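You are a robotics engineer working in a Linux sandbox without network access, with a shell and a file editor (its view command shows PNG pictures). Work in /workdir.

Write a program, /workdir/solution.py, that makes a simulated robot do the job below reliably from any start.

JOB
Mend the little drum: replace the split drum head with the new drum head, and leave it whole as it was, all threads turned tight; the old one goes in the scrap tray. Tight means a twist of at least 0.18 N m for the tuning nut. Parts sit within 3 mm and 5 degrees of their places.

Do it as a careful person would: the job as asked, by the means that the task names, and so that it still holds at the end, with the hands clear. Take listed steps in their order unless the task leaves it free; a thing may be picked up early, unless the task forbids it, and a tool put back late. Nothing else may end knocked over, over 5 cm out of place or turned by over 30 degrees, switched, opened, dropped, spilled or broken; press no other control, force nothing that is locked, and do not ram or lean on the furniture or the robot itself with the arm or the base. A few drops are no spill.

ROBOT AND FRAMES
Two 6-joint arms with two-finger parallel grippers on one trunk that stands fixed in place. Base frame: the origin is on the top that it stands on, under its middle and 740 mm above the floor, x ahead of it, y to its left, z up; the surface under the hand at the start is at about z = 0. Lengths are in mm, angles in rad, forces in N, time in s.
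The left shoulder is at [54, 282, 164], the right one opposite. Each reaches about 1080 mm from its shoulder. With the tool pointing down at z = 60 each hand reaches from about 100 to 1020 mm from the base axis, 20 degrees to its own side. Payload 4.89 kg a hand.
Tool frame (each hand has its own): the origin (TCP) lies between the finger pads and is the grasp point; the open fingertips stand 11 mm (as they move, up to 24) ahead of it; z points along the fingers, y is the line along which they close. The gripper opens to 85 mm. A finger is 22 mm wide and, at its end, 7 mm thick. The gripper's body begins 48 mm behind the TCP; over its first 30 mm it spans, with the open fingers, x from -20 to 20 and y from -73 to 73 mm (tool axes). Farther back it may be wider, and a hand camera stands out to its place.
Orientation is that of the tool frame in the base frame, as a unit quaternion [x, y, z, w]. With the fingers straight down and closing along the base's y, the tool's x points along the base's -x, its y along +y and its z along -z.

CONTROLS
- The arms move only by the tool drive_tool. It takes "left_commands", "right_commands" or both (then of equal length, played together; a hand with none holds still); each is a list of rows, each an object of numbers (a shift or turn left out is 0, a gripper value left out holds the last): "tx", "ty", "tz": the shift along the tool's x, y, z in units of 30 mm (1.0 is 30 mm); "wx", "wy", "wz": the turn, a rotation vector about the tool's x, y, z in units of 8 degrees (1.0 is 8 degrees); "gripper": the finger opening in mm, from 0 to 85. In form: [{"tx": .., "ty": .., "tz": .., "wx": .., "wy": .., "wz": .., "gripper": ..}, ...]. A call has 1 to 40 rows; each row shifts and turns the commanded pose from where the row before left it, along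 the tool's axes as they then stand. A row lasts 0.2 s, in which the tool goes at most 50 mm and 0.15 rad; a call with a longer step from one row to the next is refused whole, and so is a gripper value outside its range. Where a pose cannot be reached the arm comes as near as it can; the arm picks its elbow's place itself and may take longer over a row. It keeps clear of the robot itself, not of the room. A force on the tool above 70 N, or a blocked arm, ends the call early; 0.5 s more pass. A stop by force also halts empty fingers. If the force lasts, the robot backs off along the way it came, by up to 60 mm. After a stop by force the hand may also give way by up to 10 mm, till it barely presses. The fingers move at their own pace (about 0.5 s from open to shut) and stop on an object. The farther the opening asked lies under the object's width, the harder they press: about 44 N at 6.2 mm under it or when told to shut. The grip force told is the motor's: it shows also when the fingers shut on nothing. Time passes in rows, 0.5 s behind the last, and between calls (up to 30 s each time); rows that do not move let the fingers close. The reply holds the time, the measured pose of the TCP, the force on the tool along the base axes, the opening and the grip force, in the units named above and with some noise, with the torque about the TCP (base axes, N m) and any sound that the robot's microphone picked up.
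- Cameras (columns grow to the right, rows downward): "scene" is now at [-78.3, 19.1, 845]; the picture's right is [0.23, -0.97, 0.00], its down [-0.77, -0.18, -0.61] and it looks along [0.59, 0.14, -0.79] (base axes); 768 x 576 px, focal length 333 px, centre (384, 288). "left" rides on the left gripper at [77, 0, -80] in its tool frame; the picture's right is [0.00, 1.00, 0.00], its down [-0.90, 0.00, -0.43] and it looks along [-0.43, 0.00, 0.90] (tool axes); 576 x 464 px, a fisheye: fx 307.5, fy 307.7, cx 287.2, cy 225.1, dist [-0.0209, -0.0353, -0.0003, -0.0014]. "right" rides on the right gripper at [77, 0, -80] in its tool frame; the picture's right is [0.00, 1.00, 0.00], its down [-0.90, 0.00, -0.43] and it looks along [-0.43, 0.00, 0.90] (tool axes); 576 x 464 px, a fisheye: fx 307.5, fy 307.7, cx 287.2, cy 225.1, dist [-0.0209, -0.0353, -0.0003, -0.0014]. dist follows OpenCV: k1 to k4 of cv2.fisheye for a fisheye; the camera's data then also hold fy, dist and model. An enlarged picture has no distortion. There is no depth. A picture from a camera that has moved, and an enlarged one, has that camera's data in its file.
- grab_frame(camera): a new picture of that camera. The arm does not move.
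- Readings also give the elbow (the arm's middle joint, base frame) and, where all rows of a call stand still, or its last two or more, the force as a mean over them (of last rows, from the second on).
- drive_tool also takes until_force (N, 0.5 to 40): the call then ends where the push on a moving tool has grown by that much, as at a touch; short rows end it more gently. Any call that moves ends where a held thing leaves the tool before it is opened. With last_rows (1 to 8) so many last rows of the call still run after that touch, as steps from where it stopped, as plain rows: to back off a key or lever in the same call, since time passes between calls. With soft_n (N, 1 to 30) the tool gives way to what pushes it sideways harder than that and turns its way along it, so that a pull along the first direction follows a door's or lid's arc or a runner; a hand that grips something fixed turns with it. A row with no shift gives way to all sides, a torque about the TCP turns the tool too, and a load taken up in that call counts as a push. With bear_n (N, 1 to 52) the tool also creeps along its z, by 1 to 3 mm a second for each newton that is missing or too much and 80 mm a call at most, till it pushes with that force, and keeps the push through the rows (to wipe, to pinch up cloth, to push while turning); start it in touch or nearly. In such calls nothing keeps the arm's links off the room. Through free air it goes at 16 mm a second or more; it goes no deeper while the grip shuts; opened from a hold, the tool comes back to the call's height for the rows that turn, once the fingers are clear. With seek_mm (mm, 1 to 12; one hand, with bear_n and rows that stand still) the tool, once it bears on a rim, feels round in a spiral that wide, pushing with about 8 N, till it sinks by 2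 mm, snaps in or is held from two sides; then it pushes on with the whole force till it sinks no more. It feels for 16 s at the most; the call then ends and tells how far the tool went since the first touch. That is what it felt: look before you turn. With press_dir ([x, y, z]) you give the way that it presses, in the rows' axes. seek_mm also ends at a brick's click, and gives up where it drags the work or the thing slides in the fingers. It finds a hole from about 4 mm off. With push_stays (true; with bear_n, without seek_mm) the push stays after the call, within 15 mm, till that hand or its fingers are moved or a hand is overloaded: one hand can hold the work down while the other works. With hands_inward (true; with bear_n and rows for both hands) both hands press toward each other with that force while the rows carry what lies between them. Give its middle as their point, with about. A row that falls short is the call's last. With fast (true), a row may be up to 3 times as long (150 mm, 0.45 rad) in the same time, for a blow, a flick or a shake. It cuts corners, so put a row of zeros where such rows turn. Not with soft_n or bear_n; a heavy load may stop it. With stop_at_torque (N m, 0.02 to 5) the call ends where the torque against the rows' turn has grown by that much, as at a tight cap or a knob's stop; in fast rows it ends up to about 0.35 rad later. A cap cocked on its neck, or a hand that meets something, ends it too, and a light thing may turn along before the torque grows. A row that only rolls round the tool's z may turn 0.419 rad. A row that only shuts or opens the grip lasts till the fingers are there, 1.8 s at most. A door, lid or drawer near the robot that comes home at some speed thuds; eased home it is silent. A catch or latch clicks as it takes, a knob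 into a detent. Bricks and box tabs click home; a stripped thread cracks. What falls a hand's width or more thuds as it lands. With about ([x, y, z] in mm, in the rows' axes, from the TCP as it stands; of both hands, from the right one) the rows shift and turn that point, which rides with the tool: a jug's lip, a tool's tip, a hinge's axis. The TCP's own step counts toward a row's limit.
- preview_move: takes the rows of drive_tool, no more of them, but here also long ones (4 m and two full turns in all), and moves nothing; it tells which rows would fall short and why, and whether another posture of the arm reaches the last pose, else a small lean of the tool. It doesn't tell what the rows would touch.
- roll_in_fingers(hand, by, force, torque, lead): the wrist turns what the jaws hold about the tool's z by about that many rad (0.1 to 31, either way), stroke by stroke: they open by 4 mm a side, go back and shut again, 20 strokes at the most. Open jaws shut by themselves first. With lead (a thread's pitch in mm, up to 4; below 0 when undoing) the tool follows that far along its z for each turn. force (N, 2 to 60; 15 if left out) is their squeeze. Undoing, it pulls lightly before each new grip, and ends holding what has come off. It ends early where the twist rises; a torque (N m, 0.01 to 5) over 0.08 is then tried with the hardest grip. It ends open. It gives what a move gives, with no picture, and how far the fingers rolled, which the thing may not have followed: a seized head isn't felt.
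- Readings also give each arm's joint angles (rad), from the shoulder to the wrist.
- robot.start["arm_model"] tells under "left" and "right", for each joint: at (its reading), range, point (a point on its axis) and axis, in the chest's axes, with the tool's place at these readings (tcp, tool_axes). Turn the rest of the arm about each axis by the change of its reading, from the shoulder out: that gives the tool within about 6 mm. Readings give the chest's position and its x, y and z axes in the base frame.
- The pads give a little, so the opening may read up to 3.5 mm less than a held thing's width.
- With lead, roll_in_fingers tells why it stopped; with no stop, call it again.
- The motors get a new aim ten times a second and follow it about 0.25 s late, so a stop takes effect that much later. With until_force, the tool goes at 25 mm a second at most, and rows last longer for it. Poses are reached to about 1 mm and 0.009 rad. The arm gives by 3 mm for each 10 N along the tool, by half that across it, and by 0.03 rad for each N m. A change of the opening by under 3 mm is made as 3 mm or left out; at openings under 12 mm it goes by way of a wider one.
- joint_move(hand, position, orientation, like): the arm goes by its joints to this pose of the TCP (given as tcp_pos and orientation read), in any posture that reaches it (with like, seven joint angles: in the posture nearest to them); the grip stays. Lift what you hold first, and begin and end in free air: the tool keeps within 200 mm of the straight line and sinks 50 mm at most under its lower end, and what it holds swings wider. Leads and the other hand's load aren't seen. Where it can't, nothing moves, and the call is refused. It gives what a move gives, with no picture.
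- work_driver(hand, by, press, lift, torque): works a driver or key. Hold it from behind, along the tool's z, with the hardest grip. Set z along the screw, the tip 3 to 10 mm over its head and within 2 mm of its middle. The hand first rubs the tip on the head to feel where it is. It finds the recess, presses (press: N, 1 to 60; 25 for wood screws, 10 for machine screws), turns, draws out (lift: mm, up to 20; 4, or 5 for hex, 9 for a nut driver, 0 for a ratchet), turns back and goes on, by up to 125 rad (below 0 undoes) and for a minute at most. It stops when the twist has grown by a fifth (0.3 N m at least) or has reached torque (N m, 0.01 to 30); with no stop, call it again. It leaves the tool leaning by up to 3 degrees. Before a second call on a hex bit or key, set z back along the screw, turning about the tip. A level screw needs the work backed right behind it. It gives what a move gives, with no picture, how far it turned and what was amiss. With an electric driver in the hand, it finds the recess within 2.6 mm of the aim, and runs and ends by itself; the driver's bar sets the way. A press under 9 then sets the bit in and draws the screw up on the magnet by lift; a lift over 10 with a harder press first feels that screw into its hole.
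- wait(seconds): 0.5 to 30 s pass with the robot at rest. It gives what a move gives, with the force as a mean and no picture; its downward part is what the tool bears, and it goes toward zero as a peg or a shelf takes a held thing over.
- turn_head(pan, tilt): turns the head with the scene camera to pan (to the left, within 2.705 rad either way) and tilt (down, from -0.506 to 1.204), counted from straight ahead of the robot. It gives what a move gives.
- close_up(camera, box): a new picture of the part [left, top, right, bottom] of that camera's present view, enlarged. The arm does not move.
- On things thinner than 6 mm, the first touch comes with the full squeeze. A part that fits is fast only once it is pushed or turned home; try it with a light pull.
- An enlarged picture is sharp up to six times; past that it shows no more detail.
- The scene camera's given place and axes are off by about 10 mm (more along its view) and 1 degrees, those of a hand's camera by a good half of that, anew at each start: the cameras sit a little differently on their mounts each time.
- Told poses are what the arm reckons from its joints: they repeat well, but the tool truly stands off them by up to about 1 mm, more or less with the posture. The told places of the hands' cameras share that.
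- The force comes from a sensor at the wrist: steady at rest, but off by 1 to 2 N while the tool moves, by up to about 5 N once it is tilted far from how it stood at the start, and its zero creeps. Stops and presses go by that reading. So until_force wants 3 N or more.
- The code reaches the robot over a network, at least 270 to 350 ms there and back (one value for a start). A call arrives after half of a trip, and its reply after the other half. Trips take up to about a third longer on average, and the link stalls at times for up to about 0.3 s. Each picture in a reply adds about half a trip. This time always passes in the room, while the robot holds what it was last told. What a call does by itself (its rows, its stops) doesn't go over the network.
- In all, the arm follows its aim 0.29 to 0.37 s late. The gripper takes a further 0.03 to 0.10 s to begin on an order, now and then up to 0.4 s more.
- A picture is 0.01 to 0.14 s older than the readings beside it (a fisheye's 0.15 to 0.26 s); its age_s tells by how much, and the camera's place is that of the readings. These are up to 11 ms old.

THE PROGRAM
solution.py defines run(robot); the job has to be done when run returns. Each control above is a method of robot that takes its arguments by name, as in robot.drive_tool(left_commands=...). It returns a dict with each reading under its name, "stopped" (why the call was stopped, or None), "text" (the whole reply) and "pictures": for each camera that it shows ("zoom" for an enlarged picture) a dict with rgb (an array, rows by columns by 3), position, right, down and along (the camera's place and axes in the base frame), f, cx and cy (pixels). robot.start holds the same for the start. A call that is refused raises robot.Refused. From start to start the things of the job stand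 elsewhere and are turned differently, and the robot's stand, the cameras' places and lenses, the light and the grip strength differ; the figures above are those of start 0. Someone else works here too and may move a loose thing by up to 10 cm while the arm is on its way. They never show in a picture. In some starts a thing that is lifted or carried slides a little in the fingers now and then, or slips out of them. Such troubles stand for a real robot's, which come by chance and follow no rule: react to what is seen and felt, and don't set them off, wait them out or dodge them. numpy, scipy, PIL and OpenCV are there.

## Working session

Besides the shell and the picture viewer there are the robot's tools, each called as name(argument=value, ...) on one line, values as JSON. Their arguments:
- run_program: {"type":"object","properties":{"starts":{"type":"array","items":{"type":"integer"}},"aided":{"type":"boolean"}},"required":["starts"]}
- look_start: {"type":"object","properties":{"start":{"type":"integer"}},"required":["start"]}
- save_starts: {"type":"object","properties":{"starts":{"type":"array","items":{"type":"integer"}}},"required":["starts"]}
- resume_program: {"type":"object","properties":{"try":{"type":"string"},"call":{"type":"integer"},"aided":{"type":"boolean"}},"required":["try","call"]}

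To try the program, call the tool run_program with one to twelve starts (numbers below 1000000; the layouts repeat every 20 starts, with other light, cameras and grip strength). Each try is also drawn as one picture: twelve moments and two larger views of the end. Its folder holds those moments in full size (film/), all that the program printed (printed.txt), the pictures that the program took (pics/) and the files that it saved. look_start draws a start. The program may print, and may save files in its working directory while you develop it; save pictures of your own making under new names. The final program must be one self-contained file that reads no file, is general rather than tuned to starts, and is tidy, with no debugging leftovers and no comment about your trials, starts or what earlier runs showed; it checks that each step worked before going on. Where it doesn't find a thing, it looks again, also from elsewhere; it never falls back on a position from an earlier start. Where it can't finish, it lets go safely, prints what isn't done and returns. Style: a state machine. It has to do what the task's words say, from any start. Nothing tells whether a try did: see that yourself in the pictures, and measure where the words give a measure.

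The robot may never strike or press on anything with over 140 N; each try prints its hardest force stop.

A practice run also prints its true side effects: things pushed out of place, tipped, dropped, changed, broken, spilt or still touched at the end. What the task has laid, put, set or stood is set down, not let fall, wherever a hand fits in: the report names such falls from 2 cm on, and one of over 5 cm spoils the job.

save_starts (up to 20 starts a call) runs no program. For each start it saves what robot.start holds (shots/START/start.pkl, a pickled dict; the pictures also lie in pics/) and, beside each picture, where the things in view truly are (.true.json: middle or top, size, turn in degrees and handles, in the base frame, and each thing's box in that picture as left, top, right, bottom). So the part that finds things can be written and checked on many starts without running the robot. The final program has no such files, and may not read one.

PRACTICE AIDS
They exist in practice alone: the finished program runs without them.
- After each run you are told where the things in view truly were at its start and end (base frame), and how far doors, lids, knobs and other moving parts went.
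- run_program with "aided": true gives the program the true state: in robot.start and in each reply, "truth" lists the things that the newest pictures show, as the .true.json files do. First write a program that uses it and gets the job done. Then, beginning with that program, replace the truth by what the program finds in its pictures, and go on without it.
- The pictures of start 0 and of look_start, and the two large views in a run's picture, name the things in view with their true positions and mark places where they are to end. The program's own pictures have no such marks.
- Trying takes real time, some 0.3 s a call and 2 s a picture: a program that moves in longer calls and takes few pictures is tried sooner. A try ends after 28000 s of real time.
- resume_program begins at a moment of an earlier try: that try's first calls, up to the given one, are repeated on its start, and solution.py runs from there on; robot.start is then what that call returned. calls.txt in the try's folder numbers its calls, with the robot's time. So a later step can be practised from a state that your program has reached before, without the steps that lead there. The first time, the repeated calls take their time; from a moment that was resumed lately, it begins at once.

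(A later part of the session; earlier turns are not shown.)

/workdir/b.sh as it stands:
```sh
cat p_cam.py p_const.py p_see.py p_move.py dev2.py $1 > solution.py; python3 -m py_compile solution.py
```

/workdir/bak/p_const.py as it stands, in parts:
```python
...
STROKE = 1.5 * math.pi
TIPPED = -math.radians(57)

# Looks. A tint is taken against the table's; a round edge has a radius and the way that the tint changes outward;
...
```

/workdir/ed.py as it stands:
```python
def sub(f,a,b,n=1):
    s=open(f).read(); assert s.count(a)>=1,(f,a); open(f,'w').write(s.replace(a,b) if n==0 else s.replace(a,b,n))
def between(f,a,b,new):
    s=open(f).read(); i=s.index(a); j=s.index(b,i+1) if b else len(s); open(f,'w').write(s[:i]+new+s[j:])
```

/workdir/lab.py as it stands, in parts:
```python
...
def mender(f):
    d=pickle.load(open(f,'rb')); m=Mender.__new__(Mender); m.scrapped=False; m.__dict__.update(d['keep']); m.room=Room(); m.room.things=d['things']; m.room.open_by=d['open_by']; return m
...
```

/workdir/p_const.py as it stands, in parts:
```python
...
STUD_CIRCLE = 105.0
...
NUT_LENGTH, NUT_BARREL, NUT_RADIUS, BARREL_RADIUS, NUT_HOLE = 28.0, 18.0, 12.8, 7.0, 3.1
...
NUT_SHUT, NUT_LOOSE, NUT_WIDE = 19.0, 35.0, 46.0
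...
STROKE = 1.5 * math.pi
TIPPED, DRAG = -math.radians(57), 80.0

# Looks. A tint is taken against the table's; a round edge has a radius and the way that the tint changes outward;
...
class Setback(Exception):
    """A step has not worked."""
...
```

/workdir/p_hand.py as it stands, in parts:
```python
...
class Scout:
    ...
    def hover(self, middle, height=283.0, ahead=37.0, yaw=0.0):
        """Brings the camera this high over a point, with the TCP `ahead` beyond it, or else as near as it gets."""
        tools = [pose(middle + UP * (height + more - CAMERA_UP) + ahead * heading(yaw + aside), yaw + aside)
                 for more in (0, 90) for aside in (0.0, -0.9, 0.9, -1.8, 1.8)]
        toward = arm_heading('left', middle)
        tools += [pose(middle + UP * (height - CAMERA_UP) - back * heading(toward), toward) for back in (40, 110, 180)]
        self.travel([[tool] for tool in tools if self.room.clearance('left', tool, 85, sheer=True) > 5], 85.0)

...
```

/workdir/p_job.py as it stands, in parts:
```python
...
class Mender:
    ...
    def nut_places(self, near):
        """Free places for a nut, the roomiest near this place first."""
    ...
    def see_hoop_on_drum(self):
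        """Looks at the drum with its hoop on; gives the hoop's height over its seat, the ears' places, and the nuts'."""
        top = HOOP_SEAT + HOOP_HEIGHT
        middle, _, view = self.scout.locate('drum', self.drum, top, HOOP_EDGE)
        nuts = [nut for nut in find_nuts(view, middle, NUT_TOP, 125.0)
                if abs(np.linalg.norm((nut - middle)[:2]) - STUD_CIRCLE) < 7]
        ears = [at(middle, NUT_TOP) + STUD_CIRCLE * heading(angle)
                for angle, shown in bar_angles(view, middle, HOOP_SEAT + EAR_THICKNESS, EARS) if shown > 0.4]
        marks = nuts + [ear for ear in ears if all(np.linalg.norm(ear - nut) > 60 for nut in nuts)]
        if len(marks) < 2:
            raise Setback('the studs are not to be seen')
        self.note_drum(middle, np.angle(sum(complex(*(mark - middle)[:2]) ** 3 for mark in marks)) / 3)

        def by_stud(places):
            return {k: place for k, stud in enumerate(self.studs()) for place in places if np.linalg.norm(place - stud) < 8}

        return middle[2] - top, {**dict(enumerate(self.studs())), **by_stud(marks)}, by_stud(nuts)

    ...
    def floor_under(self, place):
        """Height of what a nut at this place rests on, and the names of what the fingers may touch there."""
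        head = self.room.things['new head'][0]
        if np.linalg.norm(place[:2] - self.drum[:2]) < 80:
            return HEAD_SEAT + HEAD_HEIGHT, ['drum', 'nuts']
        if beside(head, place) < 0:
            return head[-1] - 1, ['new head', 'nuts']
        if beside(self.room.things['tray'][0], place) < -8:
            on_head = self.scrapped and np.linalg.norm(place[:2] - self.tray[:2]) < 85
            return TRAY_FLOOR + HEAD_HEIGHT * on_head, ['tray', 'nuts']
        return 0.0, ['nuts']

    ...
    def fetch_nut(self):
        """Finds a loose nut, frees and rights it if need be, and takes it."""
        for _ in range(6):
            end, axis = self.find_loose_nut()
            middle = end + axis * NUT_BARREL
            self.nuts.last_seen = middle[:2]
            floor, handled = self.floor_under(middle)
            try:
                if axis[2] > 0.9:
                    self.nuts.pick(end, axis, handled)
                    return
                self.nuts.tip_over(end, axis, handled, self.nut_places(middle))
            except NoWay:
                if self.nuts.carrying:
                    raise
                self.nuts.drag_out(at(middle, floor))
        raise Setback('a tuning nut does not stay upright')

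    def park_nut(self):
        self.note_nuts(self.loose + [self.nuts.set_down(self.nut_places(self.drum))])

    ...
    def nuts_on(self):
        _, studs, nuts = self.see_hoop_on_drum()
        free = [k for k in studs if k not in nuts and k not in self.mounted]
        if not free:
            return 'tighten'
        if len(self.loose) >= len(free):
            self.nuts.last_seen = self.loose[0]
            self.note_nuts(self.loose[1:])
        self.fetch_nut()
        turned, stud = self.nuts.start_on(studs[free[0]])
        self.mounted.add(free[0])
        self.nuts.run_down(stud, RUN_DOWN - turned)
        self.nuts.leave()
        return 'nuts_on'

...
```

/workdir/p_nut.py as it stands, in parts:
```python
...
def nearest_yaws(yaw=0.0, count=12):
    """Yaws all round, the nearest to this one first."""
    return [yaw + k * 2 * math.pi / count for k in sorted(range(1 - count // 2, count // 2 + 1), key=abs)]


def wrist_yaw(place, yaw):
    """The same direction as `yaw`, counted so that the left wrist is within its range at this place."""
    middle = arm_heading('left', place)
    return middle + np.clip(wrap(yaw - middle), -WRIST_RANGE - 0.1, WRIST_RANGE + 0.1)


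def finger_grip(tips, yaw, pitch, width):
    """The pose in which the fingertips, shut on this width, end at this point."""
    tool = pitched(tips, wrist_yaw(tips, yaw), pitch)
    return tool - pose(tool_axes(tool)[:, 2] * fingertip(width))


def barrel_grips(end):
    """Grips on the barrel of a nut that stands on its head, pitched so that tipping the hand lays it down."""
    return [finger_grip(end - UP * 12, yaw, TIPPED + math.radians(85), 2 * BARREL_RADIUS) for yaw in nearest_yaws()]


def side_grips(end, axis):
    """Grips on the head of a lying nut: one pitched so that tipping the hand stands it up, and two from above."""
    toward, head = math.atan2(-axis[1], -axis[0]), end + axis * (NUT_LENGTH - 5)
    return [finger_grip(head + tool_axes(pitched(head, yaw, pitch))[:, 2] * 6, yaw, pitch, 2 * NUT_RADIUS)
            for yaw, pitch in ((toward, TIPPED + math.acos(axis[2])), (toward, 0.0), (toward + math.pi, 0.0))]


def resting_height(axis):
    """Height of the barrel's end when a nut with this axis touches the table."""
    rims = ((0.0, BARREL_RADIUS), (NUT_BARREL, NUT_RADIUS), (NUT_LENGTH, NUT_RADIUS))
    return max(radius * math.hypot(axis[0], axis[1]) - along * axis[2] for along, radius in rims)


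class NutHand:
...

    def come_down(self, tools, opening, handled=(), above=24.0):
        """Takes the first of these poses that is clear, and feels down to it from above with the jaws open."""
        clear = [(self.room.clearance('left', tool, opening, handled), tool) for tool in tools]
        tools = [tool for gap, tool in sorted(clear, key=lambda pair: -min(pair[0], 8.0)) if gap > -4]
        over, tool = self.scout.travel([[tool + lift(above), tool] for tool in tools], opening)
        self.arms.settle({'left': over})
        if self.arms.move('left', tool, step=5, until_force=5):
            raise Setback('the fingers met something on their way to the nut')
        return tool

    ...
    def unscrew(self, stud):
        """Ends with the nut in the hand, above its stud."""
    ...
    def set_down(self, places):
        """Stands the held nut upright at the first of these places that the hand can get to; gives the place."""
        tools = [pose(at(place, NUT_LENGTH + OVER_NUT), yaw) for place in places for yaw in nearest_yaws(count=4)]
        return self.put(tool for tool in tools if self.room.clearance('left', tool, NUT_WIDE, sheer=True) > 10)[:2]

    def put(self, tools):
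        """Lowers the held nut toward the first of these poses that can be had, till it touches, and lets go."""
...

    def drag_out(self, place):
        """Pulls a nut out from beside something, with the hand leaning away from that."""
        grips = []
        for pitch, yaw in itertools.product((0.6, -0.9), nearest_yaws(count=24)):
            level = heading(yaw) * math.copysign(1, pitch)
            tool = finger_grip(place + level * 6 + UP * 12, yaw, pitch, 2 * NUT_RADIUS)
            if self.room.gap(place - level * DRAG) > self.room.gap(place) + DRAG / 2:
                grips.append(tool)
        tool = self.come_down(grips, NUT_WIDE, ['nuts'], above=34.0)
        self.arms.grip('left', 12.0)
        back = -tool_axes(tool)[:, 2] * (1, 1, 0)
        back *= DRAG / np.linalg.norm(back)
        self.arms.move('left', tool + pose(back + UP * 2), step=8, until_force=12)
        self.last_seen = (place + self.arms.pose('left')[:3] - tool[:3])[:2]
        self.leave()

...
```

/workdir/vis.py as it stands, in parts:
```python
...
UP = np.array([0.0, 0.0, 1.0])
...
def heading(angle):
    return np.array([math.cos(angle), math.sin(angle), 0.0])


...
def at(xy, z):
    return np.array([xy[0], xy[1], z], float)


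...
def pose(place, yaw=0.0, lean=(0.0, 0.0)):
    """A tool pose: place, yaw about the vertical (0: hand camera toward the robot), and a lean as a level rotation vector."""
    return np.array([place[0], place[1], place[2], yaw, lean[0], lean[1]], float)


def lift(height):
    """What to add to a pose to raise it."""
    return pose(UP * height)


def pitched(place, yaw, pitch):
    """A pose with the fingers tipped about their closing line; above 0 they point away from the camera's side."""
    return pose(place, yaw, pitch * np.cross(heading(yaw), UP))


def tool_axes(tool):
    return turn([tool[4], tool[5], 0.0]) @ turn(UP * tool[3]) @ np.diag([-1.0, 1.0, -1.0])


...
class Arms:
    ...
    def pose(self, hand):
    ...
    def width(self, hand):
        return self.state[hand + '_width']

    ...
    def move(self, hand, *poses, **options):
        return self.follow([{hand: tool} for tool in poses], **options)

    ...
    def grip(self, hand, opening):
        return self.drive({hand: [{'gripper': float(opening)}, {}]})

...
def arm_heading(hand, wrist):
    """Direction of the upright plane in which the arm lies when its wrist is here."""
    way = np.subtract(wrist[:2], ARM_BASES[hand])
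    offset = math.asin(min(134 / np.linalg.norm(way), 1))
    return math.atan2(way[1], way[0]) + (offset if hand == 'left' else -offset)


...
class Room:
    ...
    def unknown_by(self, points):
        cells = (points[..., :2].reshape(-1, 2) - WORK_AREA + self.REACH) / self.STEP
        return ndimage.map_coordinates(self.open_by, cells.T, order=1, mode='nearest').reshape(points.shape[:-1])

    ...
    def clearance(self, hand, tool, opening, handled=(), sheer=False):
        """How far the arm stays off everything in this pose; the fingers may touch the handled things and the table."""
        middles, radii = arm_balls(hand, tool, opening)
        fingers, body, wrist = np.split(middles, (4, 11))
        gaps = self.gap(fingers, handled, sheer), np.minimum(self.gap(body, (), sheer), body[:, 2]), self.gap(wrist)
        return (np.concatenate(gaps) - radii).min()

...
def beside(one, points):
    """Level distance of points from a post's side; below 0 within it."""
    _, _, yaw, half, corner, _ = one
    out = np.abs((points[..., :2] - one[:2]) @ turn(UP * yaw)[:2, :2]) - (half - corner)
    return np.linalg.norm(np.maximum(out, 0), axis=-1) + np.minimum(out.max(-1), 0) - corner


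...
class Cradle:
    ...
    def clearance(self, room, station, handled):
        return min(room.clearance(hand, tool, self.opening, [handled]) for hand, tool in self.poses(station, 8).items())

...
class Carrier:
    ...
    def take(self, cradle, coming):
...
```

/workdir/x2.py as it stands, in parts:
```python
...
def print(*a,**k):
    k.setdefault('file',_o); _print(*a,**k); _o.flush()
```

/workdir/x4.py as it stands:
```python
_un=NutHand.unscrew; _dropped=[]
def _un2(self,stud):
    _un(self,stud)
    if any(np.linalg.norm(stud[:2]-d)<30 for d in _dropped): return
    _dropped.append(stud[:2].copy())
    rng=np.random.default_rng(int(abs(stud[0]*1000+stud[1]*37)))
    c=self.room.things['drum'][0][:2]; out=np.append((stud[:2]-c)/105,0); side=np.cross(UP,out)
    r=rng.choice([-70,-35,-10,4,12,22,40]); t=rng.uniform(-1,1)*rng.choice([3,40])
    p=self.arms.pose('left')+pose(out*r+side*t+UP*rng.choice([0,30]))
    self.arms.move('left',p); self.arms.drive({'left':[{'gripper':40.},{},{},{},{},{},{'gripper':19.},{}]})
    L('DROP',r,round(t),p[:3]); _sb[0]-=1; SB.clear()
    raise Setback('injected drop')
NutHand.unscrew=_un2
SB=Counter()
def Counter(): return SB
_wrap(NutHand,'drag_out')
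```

View /workdir/v/a.png

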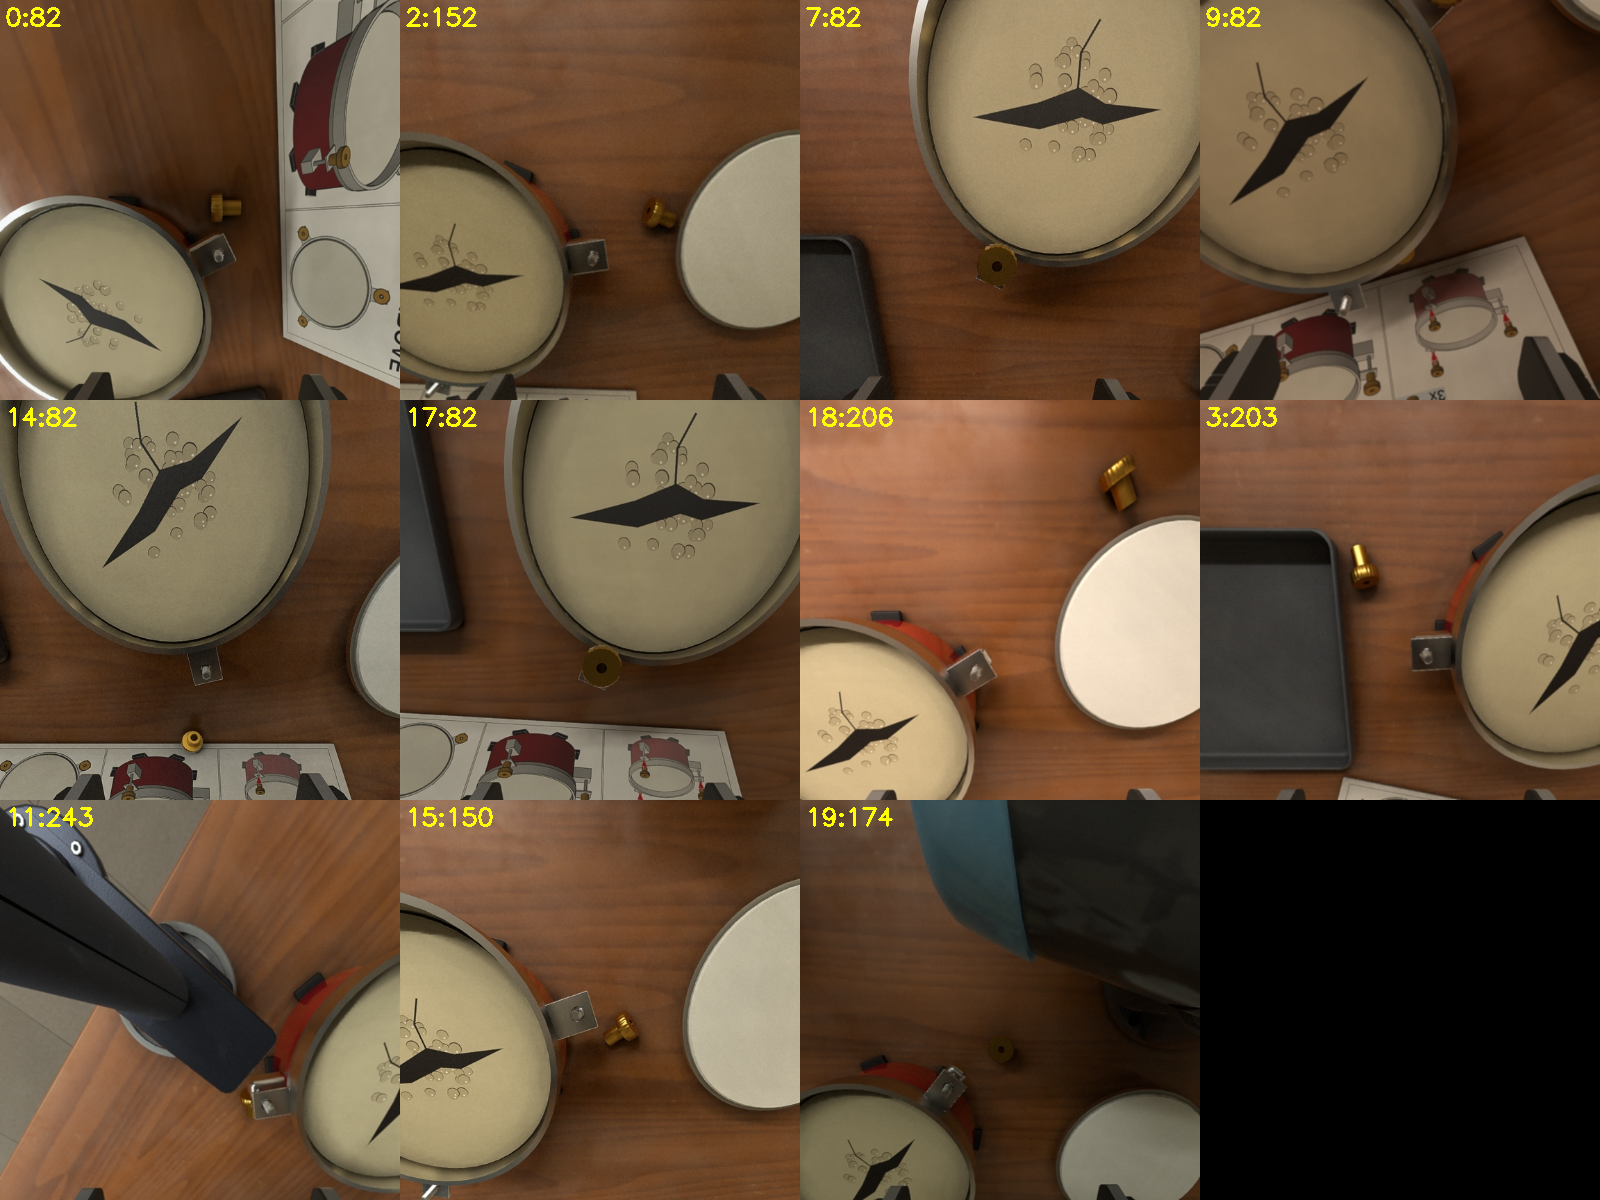

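```bash
cd /workdir && cat > e13.py <<'E'
from ed import *
between('p_nut.py','def side_grips','def resting_height','''def head_grip(end, axis):
    """The grip on the head of a lying nut, pitched so that tipping the hand stands it up."""
    yaw, pitch = math.atan2(-axis[1], -axis[0]), TIPPED + math.acos(axis[2])
    head = end + axis * (NUT_LENGTH - 5)
    return finger_grip(head + tool_axes(pitched(head, yaw, pitch))[:, 2] * 6, yaw, pitch, 2 * NUT_RADIUS)


''')
between('p_nut.py','    def drag_out',None,'''    def take(self, tools, opening, thickness, handled):
        """Shuts the jaws on something this thick or more, in one of these poses; gives the pose."""
        self.come_down(tools, opening, handled, above=34.0)
        self.arms.grip('left', thickness - 6.5)
        if self.arms.width('left') < thickness - 3.5:
            raise Setback('the fingers closed on no nut')
        self.carrying, self.origin = True, self.arms.pose('left')
        return self.origin

    def tip_over(self, end, axis, handled, places):
        """Brings a nut a step nearer to upright: from its head onto its side, or from its side onto its barrel."""
        if axis[2] < -0.9:
            tool = self.take(barrel_grips(end), NUT_LOOSE + 5, 2 * BARREL_RADIUS, handled)
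        else:
            tool = self.take([head_grip(end, axis)], NUT_LOOSE + 5, 2 * NUT_RADIUS, handled)
        held, along = (end - tool[:3]) @ tool_axes(tool), axis @ tool_axes(tool)
        self.arms.move('left', tool + lift(60))

        def endings():
            for place, aside in itertools.product(places, (1.6, -1.6, 2.1, -2.1, 2.6, -2.6, 1.2, -1.2, 0.5, -0.5)):
                final = pitched(np.zeros(3), arm_heading('left', place) + aside, TIPPED)
                way = tool_axes(final) @ along
                rest = at(place - way * NUT_BARREL, resting_height(way))
                final[:3] = rest - tool_axes(final) @ held
                if self.has_room(final, 2) and (way[2] > 0.9 or self.has_room(head_grip(rest, way), 8)):
                    yield final

        tool = self.put(endings())
        self.last_seen = (tool[:3] + tool_axes(tool) @ (held + along * NUT_BARREL))[:2]

    def move_aside(self, place, axis, handled, places):
        """Takes a nut that lies in a tight spot by any grip that is clear, and lays it down in the open."""
        along = math.atan2(axis[1], axis[0])
        yaws = sorted(nearest_yaws(along, 16), key=lambda yaw: abs(math.sin(2 * (yaw - along))))
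        grips = [finger_grip(place + heading(yaw) * 9 * pitch + UP * 7, yaw, pitch, 2 * NUT_RADIUS)
                 for pitch in (0.0, 0.55, -0.8) for yaw in yaws]
        tool = self.take(grips, NUT_LOOSE + 7, 2 * BARREL_RADIUS, handled)
        out = max((tool + pose(15 * heading(yaw) + 2 * UP) for yaw in yaws),
                  key=lambda one: self.room.clearance('left', one, NUT_LOOSE))
        self.arms.move('left', out, out + lift(40), step=8, until_force=12)
        pitch = tool[4:] @ np.cross(heading(tool[3]), UP)[:2]
        ends = [pitched(at(spot, tool[2] - place[2]), wrist_yaw(spot, yaw), pitch)
                for spot in places for yaw in nearest_yaws(tool[3], 6)]
        self.put(one for one in ends if self.has_room(one, 2))
''')
sub('p_nut.py','''    def come_down(self''','''    def has_room(self, tool, least):
        return self.room.clearance('left', tool, NUT_WIDE, sheer=True) > least

    def come_down(self''')
sub('p_nut.py',"if self.room.clearance('left', tool, NUT_WIDE, sheer=True) > 10)[:2]","if self.has_room(tool, 10))[:2]")
sub('p_const.py','TIPPED, DRAG = -math.radians(57), 80.0\n','TIPPED = -math.radians(57)\n')
sub('p_job.py','self.nuts.drag_out(at(middle, floor))','self.nuts.move_aside(at(middle, floor), axis, handled, self.nut_places(middle))')
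sub('p_job.py','- STUD_CIRCLE) < 7]','- STUD_CIRCLE) < 12]')
sub('p_job.py','np.linalg.norm(place - stud) < 8}','np.linalg.norm(place - stud) < 13}')
sub('p_job.py','if beside(head, place) < 0:','if beside(head, place) < -14:')
sub('p_hand.py','for more in (0, 90) for','for more in (0, 90, 200) for')
sub('p_job.py','''        free = [k for k in studs if k not in nuts and k not in self.mounted]
        if not free:
''','''        free = [k for k in studs if k not in self.mounted]
        if not free:
''')
sub('p_job.py','''        if len(self.loose) >= len(free):
''','''        for k in set(free) & set(nuts):
            self.nuts.unscrew(nuts[k])
            self.park_nut()
            return 'nuts_on'
        if len(self.loose) >= len(free):
''')
sub('x4.py',"'drag_out'","'move_aside'")
E
python3 e13.py && python3 build.py final && cat > t17.py <<'E'
from lab import *
np.set_printoptions(precision=1,suppress=True,linewidth=200)
for s,xy,ang in ((0,(504,105),-102-90),(2,(361,198),123-90),(3,(262,1),15),(9,(592,110),None),(14,(599,175),0),(15,(341,262),125),(18,(174,305),32),(19,(134,246),None),(11,(125,-37),135)):
    run=f'029_start{s}'; m=mender(max(glob.glob(f'runs/{run}/state_*.pkl'),key=lambda f:int(f.split('_')[-1][:-4])))
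    place=at(xy,0); along=math.radians(ang or 0)
    yaws = sorted(nearest_yaws(along, 16), key=lambda yaw: abs(math.sin(2 * (yaw - along))))
    best=[max(m.room.clearance('left',finger_grip(place + heading(yaw) * 9 * pitch + UP * 7, yaw, pitch, 2 * NUT_RADIUS),42,['nuts']) for yaw in yaws) for pitch in (0,.3,.55,-.4,-.8)]
    print(s,'unknown',m.room.unknown_by(place).round(),'floor',m.floor_under(place)[0],np.array(best))
E
python3 t17.py
```

```text
0 unknown 55.0 floor 0.0 [-25.   -9.9  -9.3 -12.8  -2.7]
2 unknown 220.0 floor 0.0 [-17.2 -18.4 -22.1 -19.6 -25.4]
3 unknown 233.0 floor 0.0 [ 0.2 -1.9 -6.7 -3.4 -9. ]
9 unknown 38.0 floor 0.0 [-22.6 -31.  -23.8 -29.1 -25. ]
14 unknown 16.0 floor 0.0 [-20.6 -12.3 -17.2 -20.2 -17. ]
15 unknown 231.0 floor 0.0 [-20.7   6.   -2.4  -9.6  -6.4]
18 unknown 234.0 floor 0.0 [-29.6 -12.  -12.1 -10.6  -2.2]
19 unknown 203.0 floor 0.0 [-29.6 -15.6 -17.8 -14.7 -17.7]
11 unknown 163.0 floor 0.0 [-22.5  -2.4  -1.6  -5.7  -1.2]
```

```bash
cd /workdir && ls && wc -l p_*.py solution.py && cat p_const.py
```

```text
__pycache__
b.sh
bak
base.py
build.py
dev.py
dev2.py
devlog.py
e1.py
e10.py
e11.py
e12.py
e13.py
e2.py
e3.py
e4.py
e5.py
e6.py
e7.py
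e8.py
e9.py
ed.py
lab.py
layouts.py
lg.py
lq.sh
m0left.npy
mk.sh
mont.py
p_cam.py
p_const.py
p_hand.py
p_job.py
p_move.py
p_nut.py
p_ring.py
p_room.py
p_see.py
pics
probe.py
rm
runs
shots
solution.py
st.py
start0
t1.py
t10.py
t11.py
t12.py
t13.py
t14.py
t15.py
t16.py
t17.py
t2.py
t3.py
t4.py
t5.py
t6.py
t7.py
t8.py
t9.py
v
vis.py
x1.py
x2.py
x3.py
x4.py
    84 p_cam.py
    53 p_const.py
   129 p_hand.py
   378 p_job.py
   125 p_move.py
   249 p_nut.py
   220 p_ring.py
   108 p_room.py
   242 p_see.py
  1588 solution.py
  3176 total

# The robot.
HANDS = ('left', 'right')
ARM_BASES = {'left': (60.0, 420.0), 'right': (60.0, -420.0)}
RESTS = {'left': (400.0, 330.0, 360.0), 'right': (420.0, -560.0, 360.0)}
WORK_AREA = (400.0, 60.0)
LOOKOUTS = ((190.0, -180.0), (190.0, 60.0), (260.0, 300.0), (470.0, 380.0), (470.0, 100.0), (450.0, -200.0))
STRIDE, ROLL_STEP, WRIST_RANGE = 48.0, 0.415, 2.88
SHOULDER_HEIGHT, SHOULDER_RADIUS = 164.0, 92.0
CAMERA_BACK, CAMERA_UP = 77.0, 80.0
FINGER_HALF_WIDTH, FINGER_THICKNESS = 11.0, 7.0

# The drum. Heights are those of the assembled drum.
THIRD = 2 * math.pi / 3
STUD_CIRCLE = 105.0
HEAD_SEAT, HOOP_SEAT, SHELL_TOP, NUT_TOP = 88.0, 96.0, 100.0, 127.0
HEAD_HEIGHT, HEAD_WALL, HOOP_HEIGHT, EAR_THICKNESS, LUG_TOP, BLOCK_SEAT = 14.0, 8.0, 20.0, 3.0, 62.0, 30.0
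TRAY_HALF, TRAY_FLOOR, TRAY_TOP = 112.5, 4.0, 30.0

# The tuning nuts: their shape, the TCP's height over a held one, jaw openings, the turn to just short of the seat, twist.
NUT_LENGTH, NUT_BARREL, NUT_RADIUS, BARREL_RADIUS, NUT_HOLE = 28.0, 18.0, 12.8, 7.0, 3.1
OVER_NUT = 14.5
NUT_SHUT, NUT_LOOSE, NUT_WIDE = 19.0, 35.0, 46.0
PITCH, RUN_DOWN, TIGHT, TIGHT_ENOUGH = 1.0, 33.0, 0.30, 0.24
# After three quarters of a turn, the next grip centres the nut across the way that the last one did.
STROKE = 1.5 * math.pi
TIPPED = -math.radians(57)

# Looks. A tint is taken against the table's; a round edge has a radius and the way that the tint changes outward;
# bars stand out from a round thing, from one radius to another, with half their width.
TINTS = {'split head': (-0.33, -0.18, 0.8), 'new head': (-0.38, -0.34, 0.92)}
SHELL_EDGE = (79.2, (1.0, 0.0, -0.5))
HEAD_EDGE = (87.2, (1.0, 0.5, 0.0))
HOOP_EDGE = (88.1, (1.0, 0.5, 0.0))
EARS = (96.0, 113.0, 11.0)
LUGS = (95.0, 108.0, 8.5)

# A ring that two hands carry: its radius, without and with ears, and its wall's height; then, from its underside,
# how low the higher finger should reach and how low the lower one may.
Ring = namedtuple('Ring', 'name radius span wall reach floor')
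HOOP = Ring('hoop', 87.7, 118.0, HOOP_HEIGHT, 5.0, 2.0)
OLD_HEAD = Ring('split head', 87.0, 87.0, HEAD_WALL, -2.0, -11.0)
NEW_HEAD = Ring('new head', 87.0, 87.0, HEAD_WALL, -5.0, -22.0)
LIFT_OFF, CARRY_LEVEL, SQUEEZE, LEANS = 22.0, 150.0, 12.0, (0.0, 0.42, 0.55, -0.42, 0.75)
LEEWAY = (0.0, -0.15, 0.15)


class Setback(Exception):
    """A step has not worked."""


class NoWay(Setback):
    """The hand cannot get to a place; it has not moved."""
```

```bash
cd /workdir && cat p_job.py
```

```text
# ---------------------------------------------------------------- the job

class Mender:
    """The job as a state machine. Each state looks before it acts, checks what it did, and gives the next state."""

    STEPS = {'survey': 'finding the drum, the new head and the tray',
             'nuts_off': 'taking the tuning nuts off',
             'hoop_off': 'taking the hoop off',
             'old_head_out': 'putting the split head in the scrap tray',
             'new_head_on': 'putting the new head on',
             'seat_head': 'seating the new head',
             'hoop_on': 'putting the hoop back',
             'seat_hoop': 'seating the hoop',
             'nuts_on': 'putting the tuning nuts back',
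             'tighten': 'tightening the tuning nuts',
             'inspect': 'checking the finished drum'}

    def __init__(self, robot):
        self.arms, self.room = Arms(robot), Room()
        self.scout = Scout(self.arms, self.room)
        self.nuts, self.carrier = NutHand(self.scout), Carrier(self.arms, self.room)
        self.drum = self.new_head = self.tray = self.hoop = None
        self.loose, self.mounted, self.scrapped = [], set(), False

    # ---- what is known

    def note_drum(self, middle, angle):
        """Notes the drum's pose, keeping the studs' numbers as they were."""
        known = 0.0 if self.drum is None else self.drum[2]
        self.drum = np.array([middle[0], middle[1], known + wrap(angle - known, THIRD)])
        self.room.things['drum'] = [post(middle, 89, 117)] + [post(stud, 15, 128) for stud in self.studs()]

    def note_hoop(self, middle, angle):
        self.hoop = np.array([middle[0], middle[1], angle])
        self.room.things['hoop'] = [post(middle, 89, 21)] + [post(ear, 14, 4) for ear in stud_places(self.hoop, 0)]

    def note_new_head(self, middle):
        self.new_head = middle[:2]
        self.room.things['new head'] = [post(middle, 88, 45)]

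    def note_tray(self, tray):
        self.tray = tray
        self.room.things['tray'] = [post(tray, TRAY_HALF + 2, TRAY_TOP, corner=12, yaw=tray[2])]

    def note_nuts(self, places):
        self.loose = list(places)
        self.room.things['nuts'] = [post(place, 15, 29) for place in places]

    def studs(self):
        return stud_places(self.drum, NUT_TOP)

    def drum_stations(self, z, leeway=(0.0,)):
        """The ways for two hands to stand at the drum between its studs."""
        return [station for more in leeway
                for station in self.stations(self.drum, z, [self.drum[2] + math.pi / 2 + k * THIRD + more for k in range(3)])]

    @staticmethod
    def stations(xy, z, directions):
        """Stations at a place, those with the hands most nearly side by side first."""
        asides = sorted((wrap(direction - math.pi / 2, math.pi) for direction in directions), key=abs)
        return [np.array([xy[0], xy[1], z, math.pi / 2 + aside]) for aside in asides if abs(aside) < 1.3]

    def hoop_stations(self):
        """Stations at which the hoop can lie on the table, the roomiest near the drum first."""
        places = self.room.places(15.0)
        reaches = [base_distance(places, [hand]) for hand in HANDS]
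        places = places[(np.min(reaches, 0) > 290) & (np.max(reaches, 0) < 940)]
        room = self.room.gap(places, ['hoop']) - HOOP.radius
        places, room = places[room > 8], room[room > 8]
        rated = []
        for aside in (0.0, 0.35, -0.35, 0.7, -0.7):
            ears = [(STUD_CIRCLE + 5) * heading(aside + k * math.pi / 3) for k in range(6)]
            fingers = [118 * heading(aside + side * math.pi / 2 + more) for side in (-1, 1) for more in (-0.2, 0.2)]
            spare = np.minimum(room, self.room.gap(places[:, None] + (ears + fingers), ['hoop']).min(1) - 10)
            worth = np.minimum(spare, 35) - 0.03 * np.linalg.norm(places[:, :2] - self.drum[:2], axis=1) - 10 * abs(aside)
            rated += [(value, np.append(place, math.pi / 2 + aside)) for value, place, gap in zip(worth, places, spare) if gap > 2]
        chosen = []
        for _, station in sorted(rated, key=lambda pair: -pair[0]):
            if len(chosen) < 14 and all(np.linalg.norm((station - other) * (1, 1, 1, 100)) > 40 for other in chosen):
                chosen.append(station)
        return chosen

    def hoop_moves(self):
        return itertools.product(self.drum_stations(HOOP_SEAT), self.hoop_stations())

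    def nut_places(self, near):
        """Free places for a nut, the roomiest near this place first."""
        places = self.room.places()
        reach = base_distance(places, ['left'])
        places = places[(reach > 350) & (reach < 680) & (np.linalg.norm(places, axis=1) > 260)]
        room = np.minimum(self.room.gap(places, ['nuts']), 140)
        for other in self.loose:
            room = np.minimum(room, np.linalg.norm(places[:, :2] - other, axis=1) - 35)
        worth = room - 0.08 * np.linalg.norm(places[:, :2] - near[:2], axis=1)
        chosen = []
        for k in np.argsort(-worth):
            if room[k] > 35 and len(chosen) < 12 and all(np.linalg.norm(places[k] - other) > 45 for other in chosen):
                chosen.append(places[k])
        return chosen

    # ---- looking

    def rest(self, hands=HANDS):
        raised = {hand: self.arms.pose(hand) + lift(max(300 - self.arms.pose(hand)[2], 0)) for hand in HANDS}
        self.arms.follow([raised, {**raised, **{hand: pose(RESTS[hand]) for hand in hands}}])

    def scene(self):
        return View(self.arms.do('grab_frame', camera='scene')['pictures']['scene'])

    def search(self, name, views, finder, near=WORK_AREA):
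        """What the finder finds first in these pictures, or else on a tour of the table."""
        for view in itertools.chain(views, self.scout.tour(near)):
            found = finder(view)
            if found is not None:
                return found
        raise Setback(f'the {name} is not to be seen')

    def see_hoop_on_drum(self):
        """Looks at the drum with its hoop on; gives the hoop's height over its seat, the ears' places, and the nuts'."""
        top = HOOP_SEAT + HOOP_HEIGHT
        middle, _, view = self.scout.locate('drum', self.drum, top, HOOP_EDGE)
        nuts = [nut for nut in find_nuts(view, middle, NUT_TOP, 125.0)
                if abs(np.linalg.norm((nut - middle)[:2]) - STUD_CIRCLE) < 12]
        ears = [at(middle, NUT_TOP) + STUD_CIRCLE * heading(angle)
                for angle, shown in bar_angles(view, middle, HOOP_SEAT + EAR_THICKNESS, EARS) if shown > 0.4]
        marks = nuts + [ear for ear in ears if all(np.linalg.norm(ear - nut) > 60 for nut in nuts)]
        if len(marks) < 2:
            raise Setback('the studs are not to be seen')
        self.note_drum(middle, np.angle(sum(complex(*(mark - middle)[:2]) ** 3 for mark in marks)) / 3)

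        def by_stud(places):
            return {k: place for k, stud in enumerate(self.studs()) for place in places if np.linalg.norm(place - stud) < 13}

        return middle[2] - top, {**dict(enumerate(self.studs())), **by_stud(marks)}, by_stud(nuts)

    def see_bare_drum(self, z, edge):
        """Looks at the drum without its hoop; gives how much higher than z this edge lies."""
        middle, angle, _ = self.scout.locate('drum', self.drum, z, edge, (LUG_TOP, LUGS))
        self.note_drum(middle, angle)
        return middle[2] - z

    def see_tray(self):
        """Looks at the tray; tells whether the split head lies in it."""
        view = self.scout.look(at(self.tray, TRAY_TOP), 190.0, height=340.0)
        self.note_tray(self.search('tray', [view], find_tray, self.tray))
        head = find_skin(view, 'split head', TRAY_FLOOR + HEAD_HEIGHT)
        return head is not None and np.linalg.norm(head[:2] - self.tray[:2]) < 35

    def floor_under(self, place):
        """Height of what a nut at this place rests on, and the names of what the fingers may touch there."""
        head = self.room.things['new head'][0]
        if np.linalg.norm(place[:2] - self.drum[:2]) < 80:
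            return HEAD_SEAT + HEAD_HEIGHT, ['drum', 'nuts']
        if beside(head, place) < -14:
            return head[-1] - 1, ['new head', 'nuts']
        if beside(self.room.things['tray'][0], place) < -8:
            on_head = self.scrapped and np.linalg.norm(place[:2] - self.tray[:2]) < 85
            return TRAY_FLOOR + HEAD_HEIGHT * on_head, ['tray', 'nuts']
        return 0.0, ['nuts']

    def nut_spots(self):
        """Places that seem to hold a nut that is on no stud, each at the height of what it rests on."""
        near = self.nuts.last_seen
        for view in self.scout.look_about(near):
            for level in (0.0, BLOCK_SEAT + HEAD_HEIGHT, HEAD_SEAT + HEAD_HEIGHT):
                for spot in brass_spots(view, near, level + NUT_LENGTH / 2):
                    floor, if_on_stud = self.floor_under(spot)[0], view.on_plane(view.project(spot), NUT_TOP - 8)
                    if (abs(floor - level) < 20 and self.room.unknown_by(spot) > -10 and base_distance(spot) > 110
                            and np.linalg.norm(self.studs() - if_on_stud, axis=1).min() > 25):
                        yield at(spot, floor)

    def find_loose_nut(self):
        """The barrel's end and the axis of a loose nut that is not one of those noted as standing about."""
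        tried = []
        for spot in self.nut_spots():
            if any(np.linalg.norm(spot[:2] - place) < 22 for place in self.loose + tried):
                continue
            tried.append(spot[:2])
            to_drum = self.drum[:2] - spot[:2]
            yaw = wrist_yaw(spot, math.atan2(to_drum[1], to_drum[0])) if 85 < np.linalg.norm(to_drum) < 170 else 0.0
            middle = spot + UP * NUT_LENGTH / 2
            with suppress(NoWay):
                found = nut_pose(self.scout.look(middle, 45.0, height=175.0, ahead=5.0, yaw=yaw), middle, spot[2])
                if found:
                    return found
        raise Setback('a tuning nut is not to be found')

    def fetch_nut(self):
        """Finds a loose nut, frees and rights it if need be, and takes it."""
        for _ in range(6):
            end, axis = self.find_loose_nut()
            middle = end + axis * NUT_BARREL
            self.nuts.last_seen = middle[:2]
            floor, handled = self.floor_under(middle)
            try:
                if axis[2] > 0.9:
                    self.nuts.pick(end, axis, handled)
                    return
                self.nuts.tip_over(end, axis, handled, self.nut_places(middle))
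            except NoWay:
                if self.nuts.carrying:
                    raise
                self.nuts.move_aside(at(middle, floor), axis, handled, self.nut_places(middle))
        raise Setback('a tuning nut does not stay upright')

    def park_nut(self):
        self.note_nuts(self.loose + [self.nuts.set_down(self.nut_places(self.drum))])

    # ---- the states

    def survey(self):
        self.rest()
        scene = self.scene()
        drum = self.search('drum', [scene], lambda view: find_skin(view, 'split head', HEAD_SEAT + HEAD_HEIGHT))
        drum, frames = self.scout.calibrate(drum)
        self.note_drum(drum, drum[2])
        frames = list(self.scout.tour(drum)) + frames
        views = frames + [scene]
        self.note_new_head(self.search('new head', views, lambda view: find_skin(view, 'new head', BLOCK_SEAT + HEAD_HEIGHT)))
        self.note_tray(self.search('tray', views, find_tray))
        self.room.map_table(frames)
        self.rest()
        _, _, going = self.carrier.plan(HOOP, self.hoop_moves(), ('drum', 'hoop'), 3.0)
        self.note_hoop(going[-1], going[-1][3] - math.pi / 2)
        return 'nuts_off'

    def nuts_off(self):
        _, _, nuts = self.see_hoop_on_drum()
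        if len(nuts) + len(self.loose) < 3:
            self.fetch_nut()
        elif nuts:
            self.nuts.unscrew(nuts[min(nuts)])
        else:
            return 'hoop_off'
        self.park_nut()
        return 'nuts_off'

    def carry(self, ring, pairs, handled, snug, least=0.0):
        self.rest()
        cradle, coming, going = self.carrier.plan(ring, pairs, handled, least)
        self.carrier.take(cradle, coming)
        self.carrier.convey(going[:-1])
        self.carrier.lower(going[-1], snug)
        self.carrier.release()
        self.rest(['right'])
        return coming[-1], going[-1]

    def hoop_off(self):
        self.see_hoop_on_drum()
        source, target = self.carry(HOOP, self.hoop_moves(), ('drum', 'hoop'), False)
        self.note_hoop(target, self.drum[2] + target[3] - source[3])
        return 'old_head_out'

    def old_head_out(self):
        self.scrapped = self.see_tray()
        if self.scrapped:
            return 'new_head_on'
        self.see_bare_drum(HEAD_SEAT + HEAD_WALL, HEAD_EDGE)
        corners = [self.tray[2] + corner + aside for aside in LEEWAY for corner in (math.pi / 4, -math.pi / 4)]
        targets = [station for corner in corners for station in self.stations(self.tray, TRAY_FLOOR, [corner])]
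        self.carry(OLD_HEAD, itertools.product(self.drum_stations(HEAD_SEAT, LEEWAY), targets), ('drum', 'tray'), False)
        return 'old_head_out'

    def new_head_on(self):
        middle, _, _ = self.scout.locate('new head', self.new_head, BLOCK_SEAT + HEAD_WALL, HEAD_EDGE)
        self.note_new_head(middle)
        self.see_bare_drum(SHELL_TOP, SHELL_EDGE)
        sources = self.stations(middle, BLOCK_SEAT, math.pi / 2 + np.linspace(-0.8, 0.8, 9))
        self.carry(NEW_HEAD, itertools.product(sources, self.drum_stations(HEAD_SEAT, LEEWAY)), ('new head', 'drum'), True)
        self.room.things['new head'] = [post(middle, 52, 43)]
        return 'seat_head'

    def reseat(self, ring, seat, high, drum):
        """Lifts a ring that has been seen to sit too high, and lowers it afresh over this pose of the drum."""
        offset = np.append(at(self.drum - drum, high), 0)
        self.note_drum(drum, drum[2])
        self.carry(ring, [(station + offset, station) for station in self.drum_stations(seat)], ('drum', 'drum'), True)
        raise Setback(f'the {ring.name} sat askew and has been put on afresh')

    def seat_head(self):
        drum = self.drum
        high = self.see_bare_drum(HEAD_SEAT + HEAD_WALL, HEAD_EDGE)
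        if high > 2.5:
            self.reseat(NEW_HEAD, HEAD_SEAT, high, drum)
        return 'hoop_on'

    def hoop_on(self):
        middle, angle, _ = self.scout.locate('hoop', self.hoop, HOOP_HEIGHT, HOOP_EDGE, (EAR_THICKNESS, EARS))
        self.see_bare_drum(HEAD_SEAT + HEAD_WALL, HEAD_EDGE)
        angle = self.hoop[2] + wrap(angle - self.hoop[2], THIRD)
        self.note_hoop(middle, angle)
        sources = self.stations(middle, 0.0, [angle + math.pi / 2 + k * THIRD for k in range(3)])
        pairs = [(source, target) for source in sources for target in self.drum_stations(HOOP_SEAT)
                 if abs(wrap(angle + target[3] - source[3] - self.drum[2])) < 0.1]
        self.carry(HOOP, pairs, ('hoop', 'drum'), True, -4.0)
        del self.room.things['hoop']
        return 'seat_hoop'

    def seat_hoop(self):
        high, _, _ = self.see_hoop_on_drum()
        if high > 2.5:
            self.reseat(HOOP, HOOP_SEAT, high, self.drum)
        return 'nuts_on'

    def nuts_on(self):
        _, studs, nuts = self.see_hoop_on_drum()
        free = [k for k in studs if k not in self.mounted]
        if not free:
            return 'tighten'
        for k in set(free) & set(nuts):
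            self.nuts.unscrew(nuts[k])
            self.park_nut()
            return 'nuts_on'
        if len(self.loose) >= len(free):
            self.nuts.last_seen = self.loose[0]
            self.note_nuts(self.loose[1:])
        self.fetch_nut()
        turned, stud = self.nuts.start_on(studs[free[0]])
        self.mounted.add(free[0])
        self.nuts.run_down(stud, RUN_DOWN - turned)
        self.nuts.leave()
        return 'nuts_on'

    def tighten(self):
        settled = 0
        for _ in range(6):
            _, studs, _ = self.see_hoop_on_drum()
            for k in range(3):
                twist, turned = self.nuts.tighten(studs[k])
                settled = (settled + 1 if turned < 0.8 else 1) if twist >= TIGHT_ENOUGH else 0
                if settled == 3:
                    return 'inspect'
        raise Setback('the nuts do not all come tight')

    def inspect(self):
        high, _, nuts = self.see_hoop_on_drum()
        if len(nuts) < 3 or abs(high) > 3:
            raise Setback('the hoop or a nut is not in its place')
        if not self.see_tray():
            raise Setback('the split head is not in the tray')
        return 'done'

    # ---- the machine

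    def let_go(self):
        """Sets down whatever the hands hold and takes them out of the way."""
        self.carrier.put_back()
        if self.nuts.carrying and self.arms.width('left') > (22 if self.nuts.origin is None else 11):
            with suppress(Setback):
                if self.nuts.origin is None:
                    self.park_nut()
                else:
                    self.nuts.put([self.nuts.origin])
        if self.nuts.carrying or self.arms.pose('left')[2] < 200:
            self.nuts.leave()
        self.rest()

    def work(self, state='survey'):
        setbacks = Counter()
        while state != 'done':
            try:
                state = getattr(self, state)()
            except Setback as setback:
                print(f'Setback while {self.STEPS[state]}: {setback}.')
                self.let_go()
                setbacks[state] += 1
                if setbacks[state] > 5:
                    steps = list(self.STEPS)
                    print('Not done: ' + '; '.join(self.STEPS[step] for step in steps[steps.index(state):]) + '.')
                    return
        self.rest()
        print('The drum has its new head, its nuts are tight, and the split head is in the scrap tray.')


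def run(robot):
    Mender(robot).work()
```

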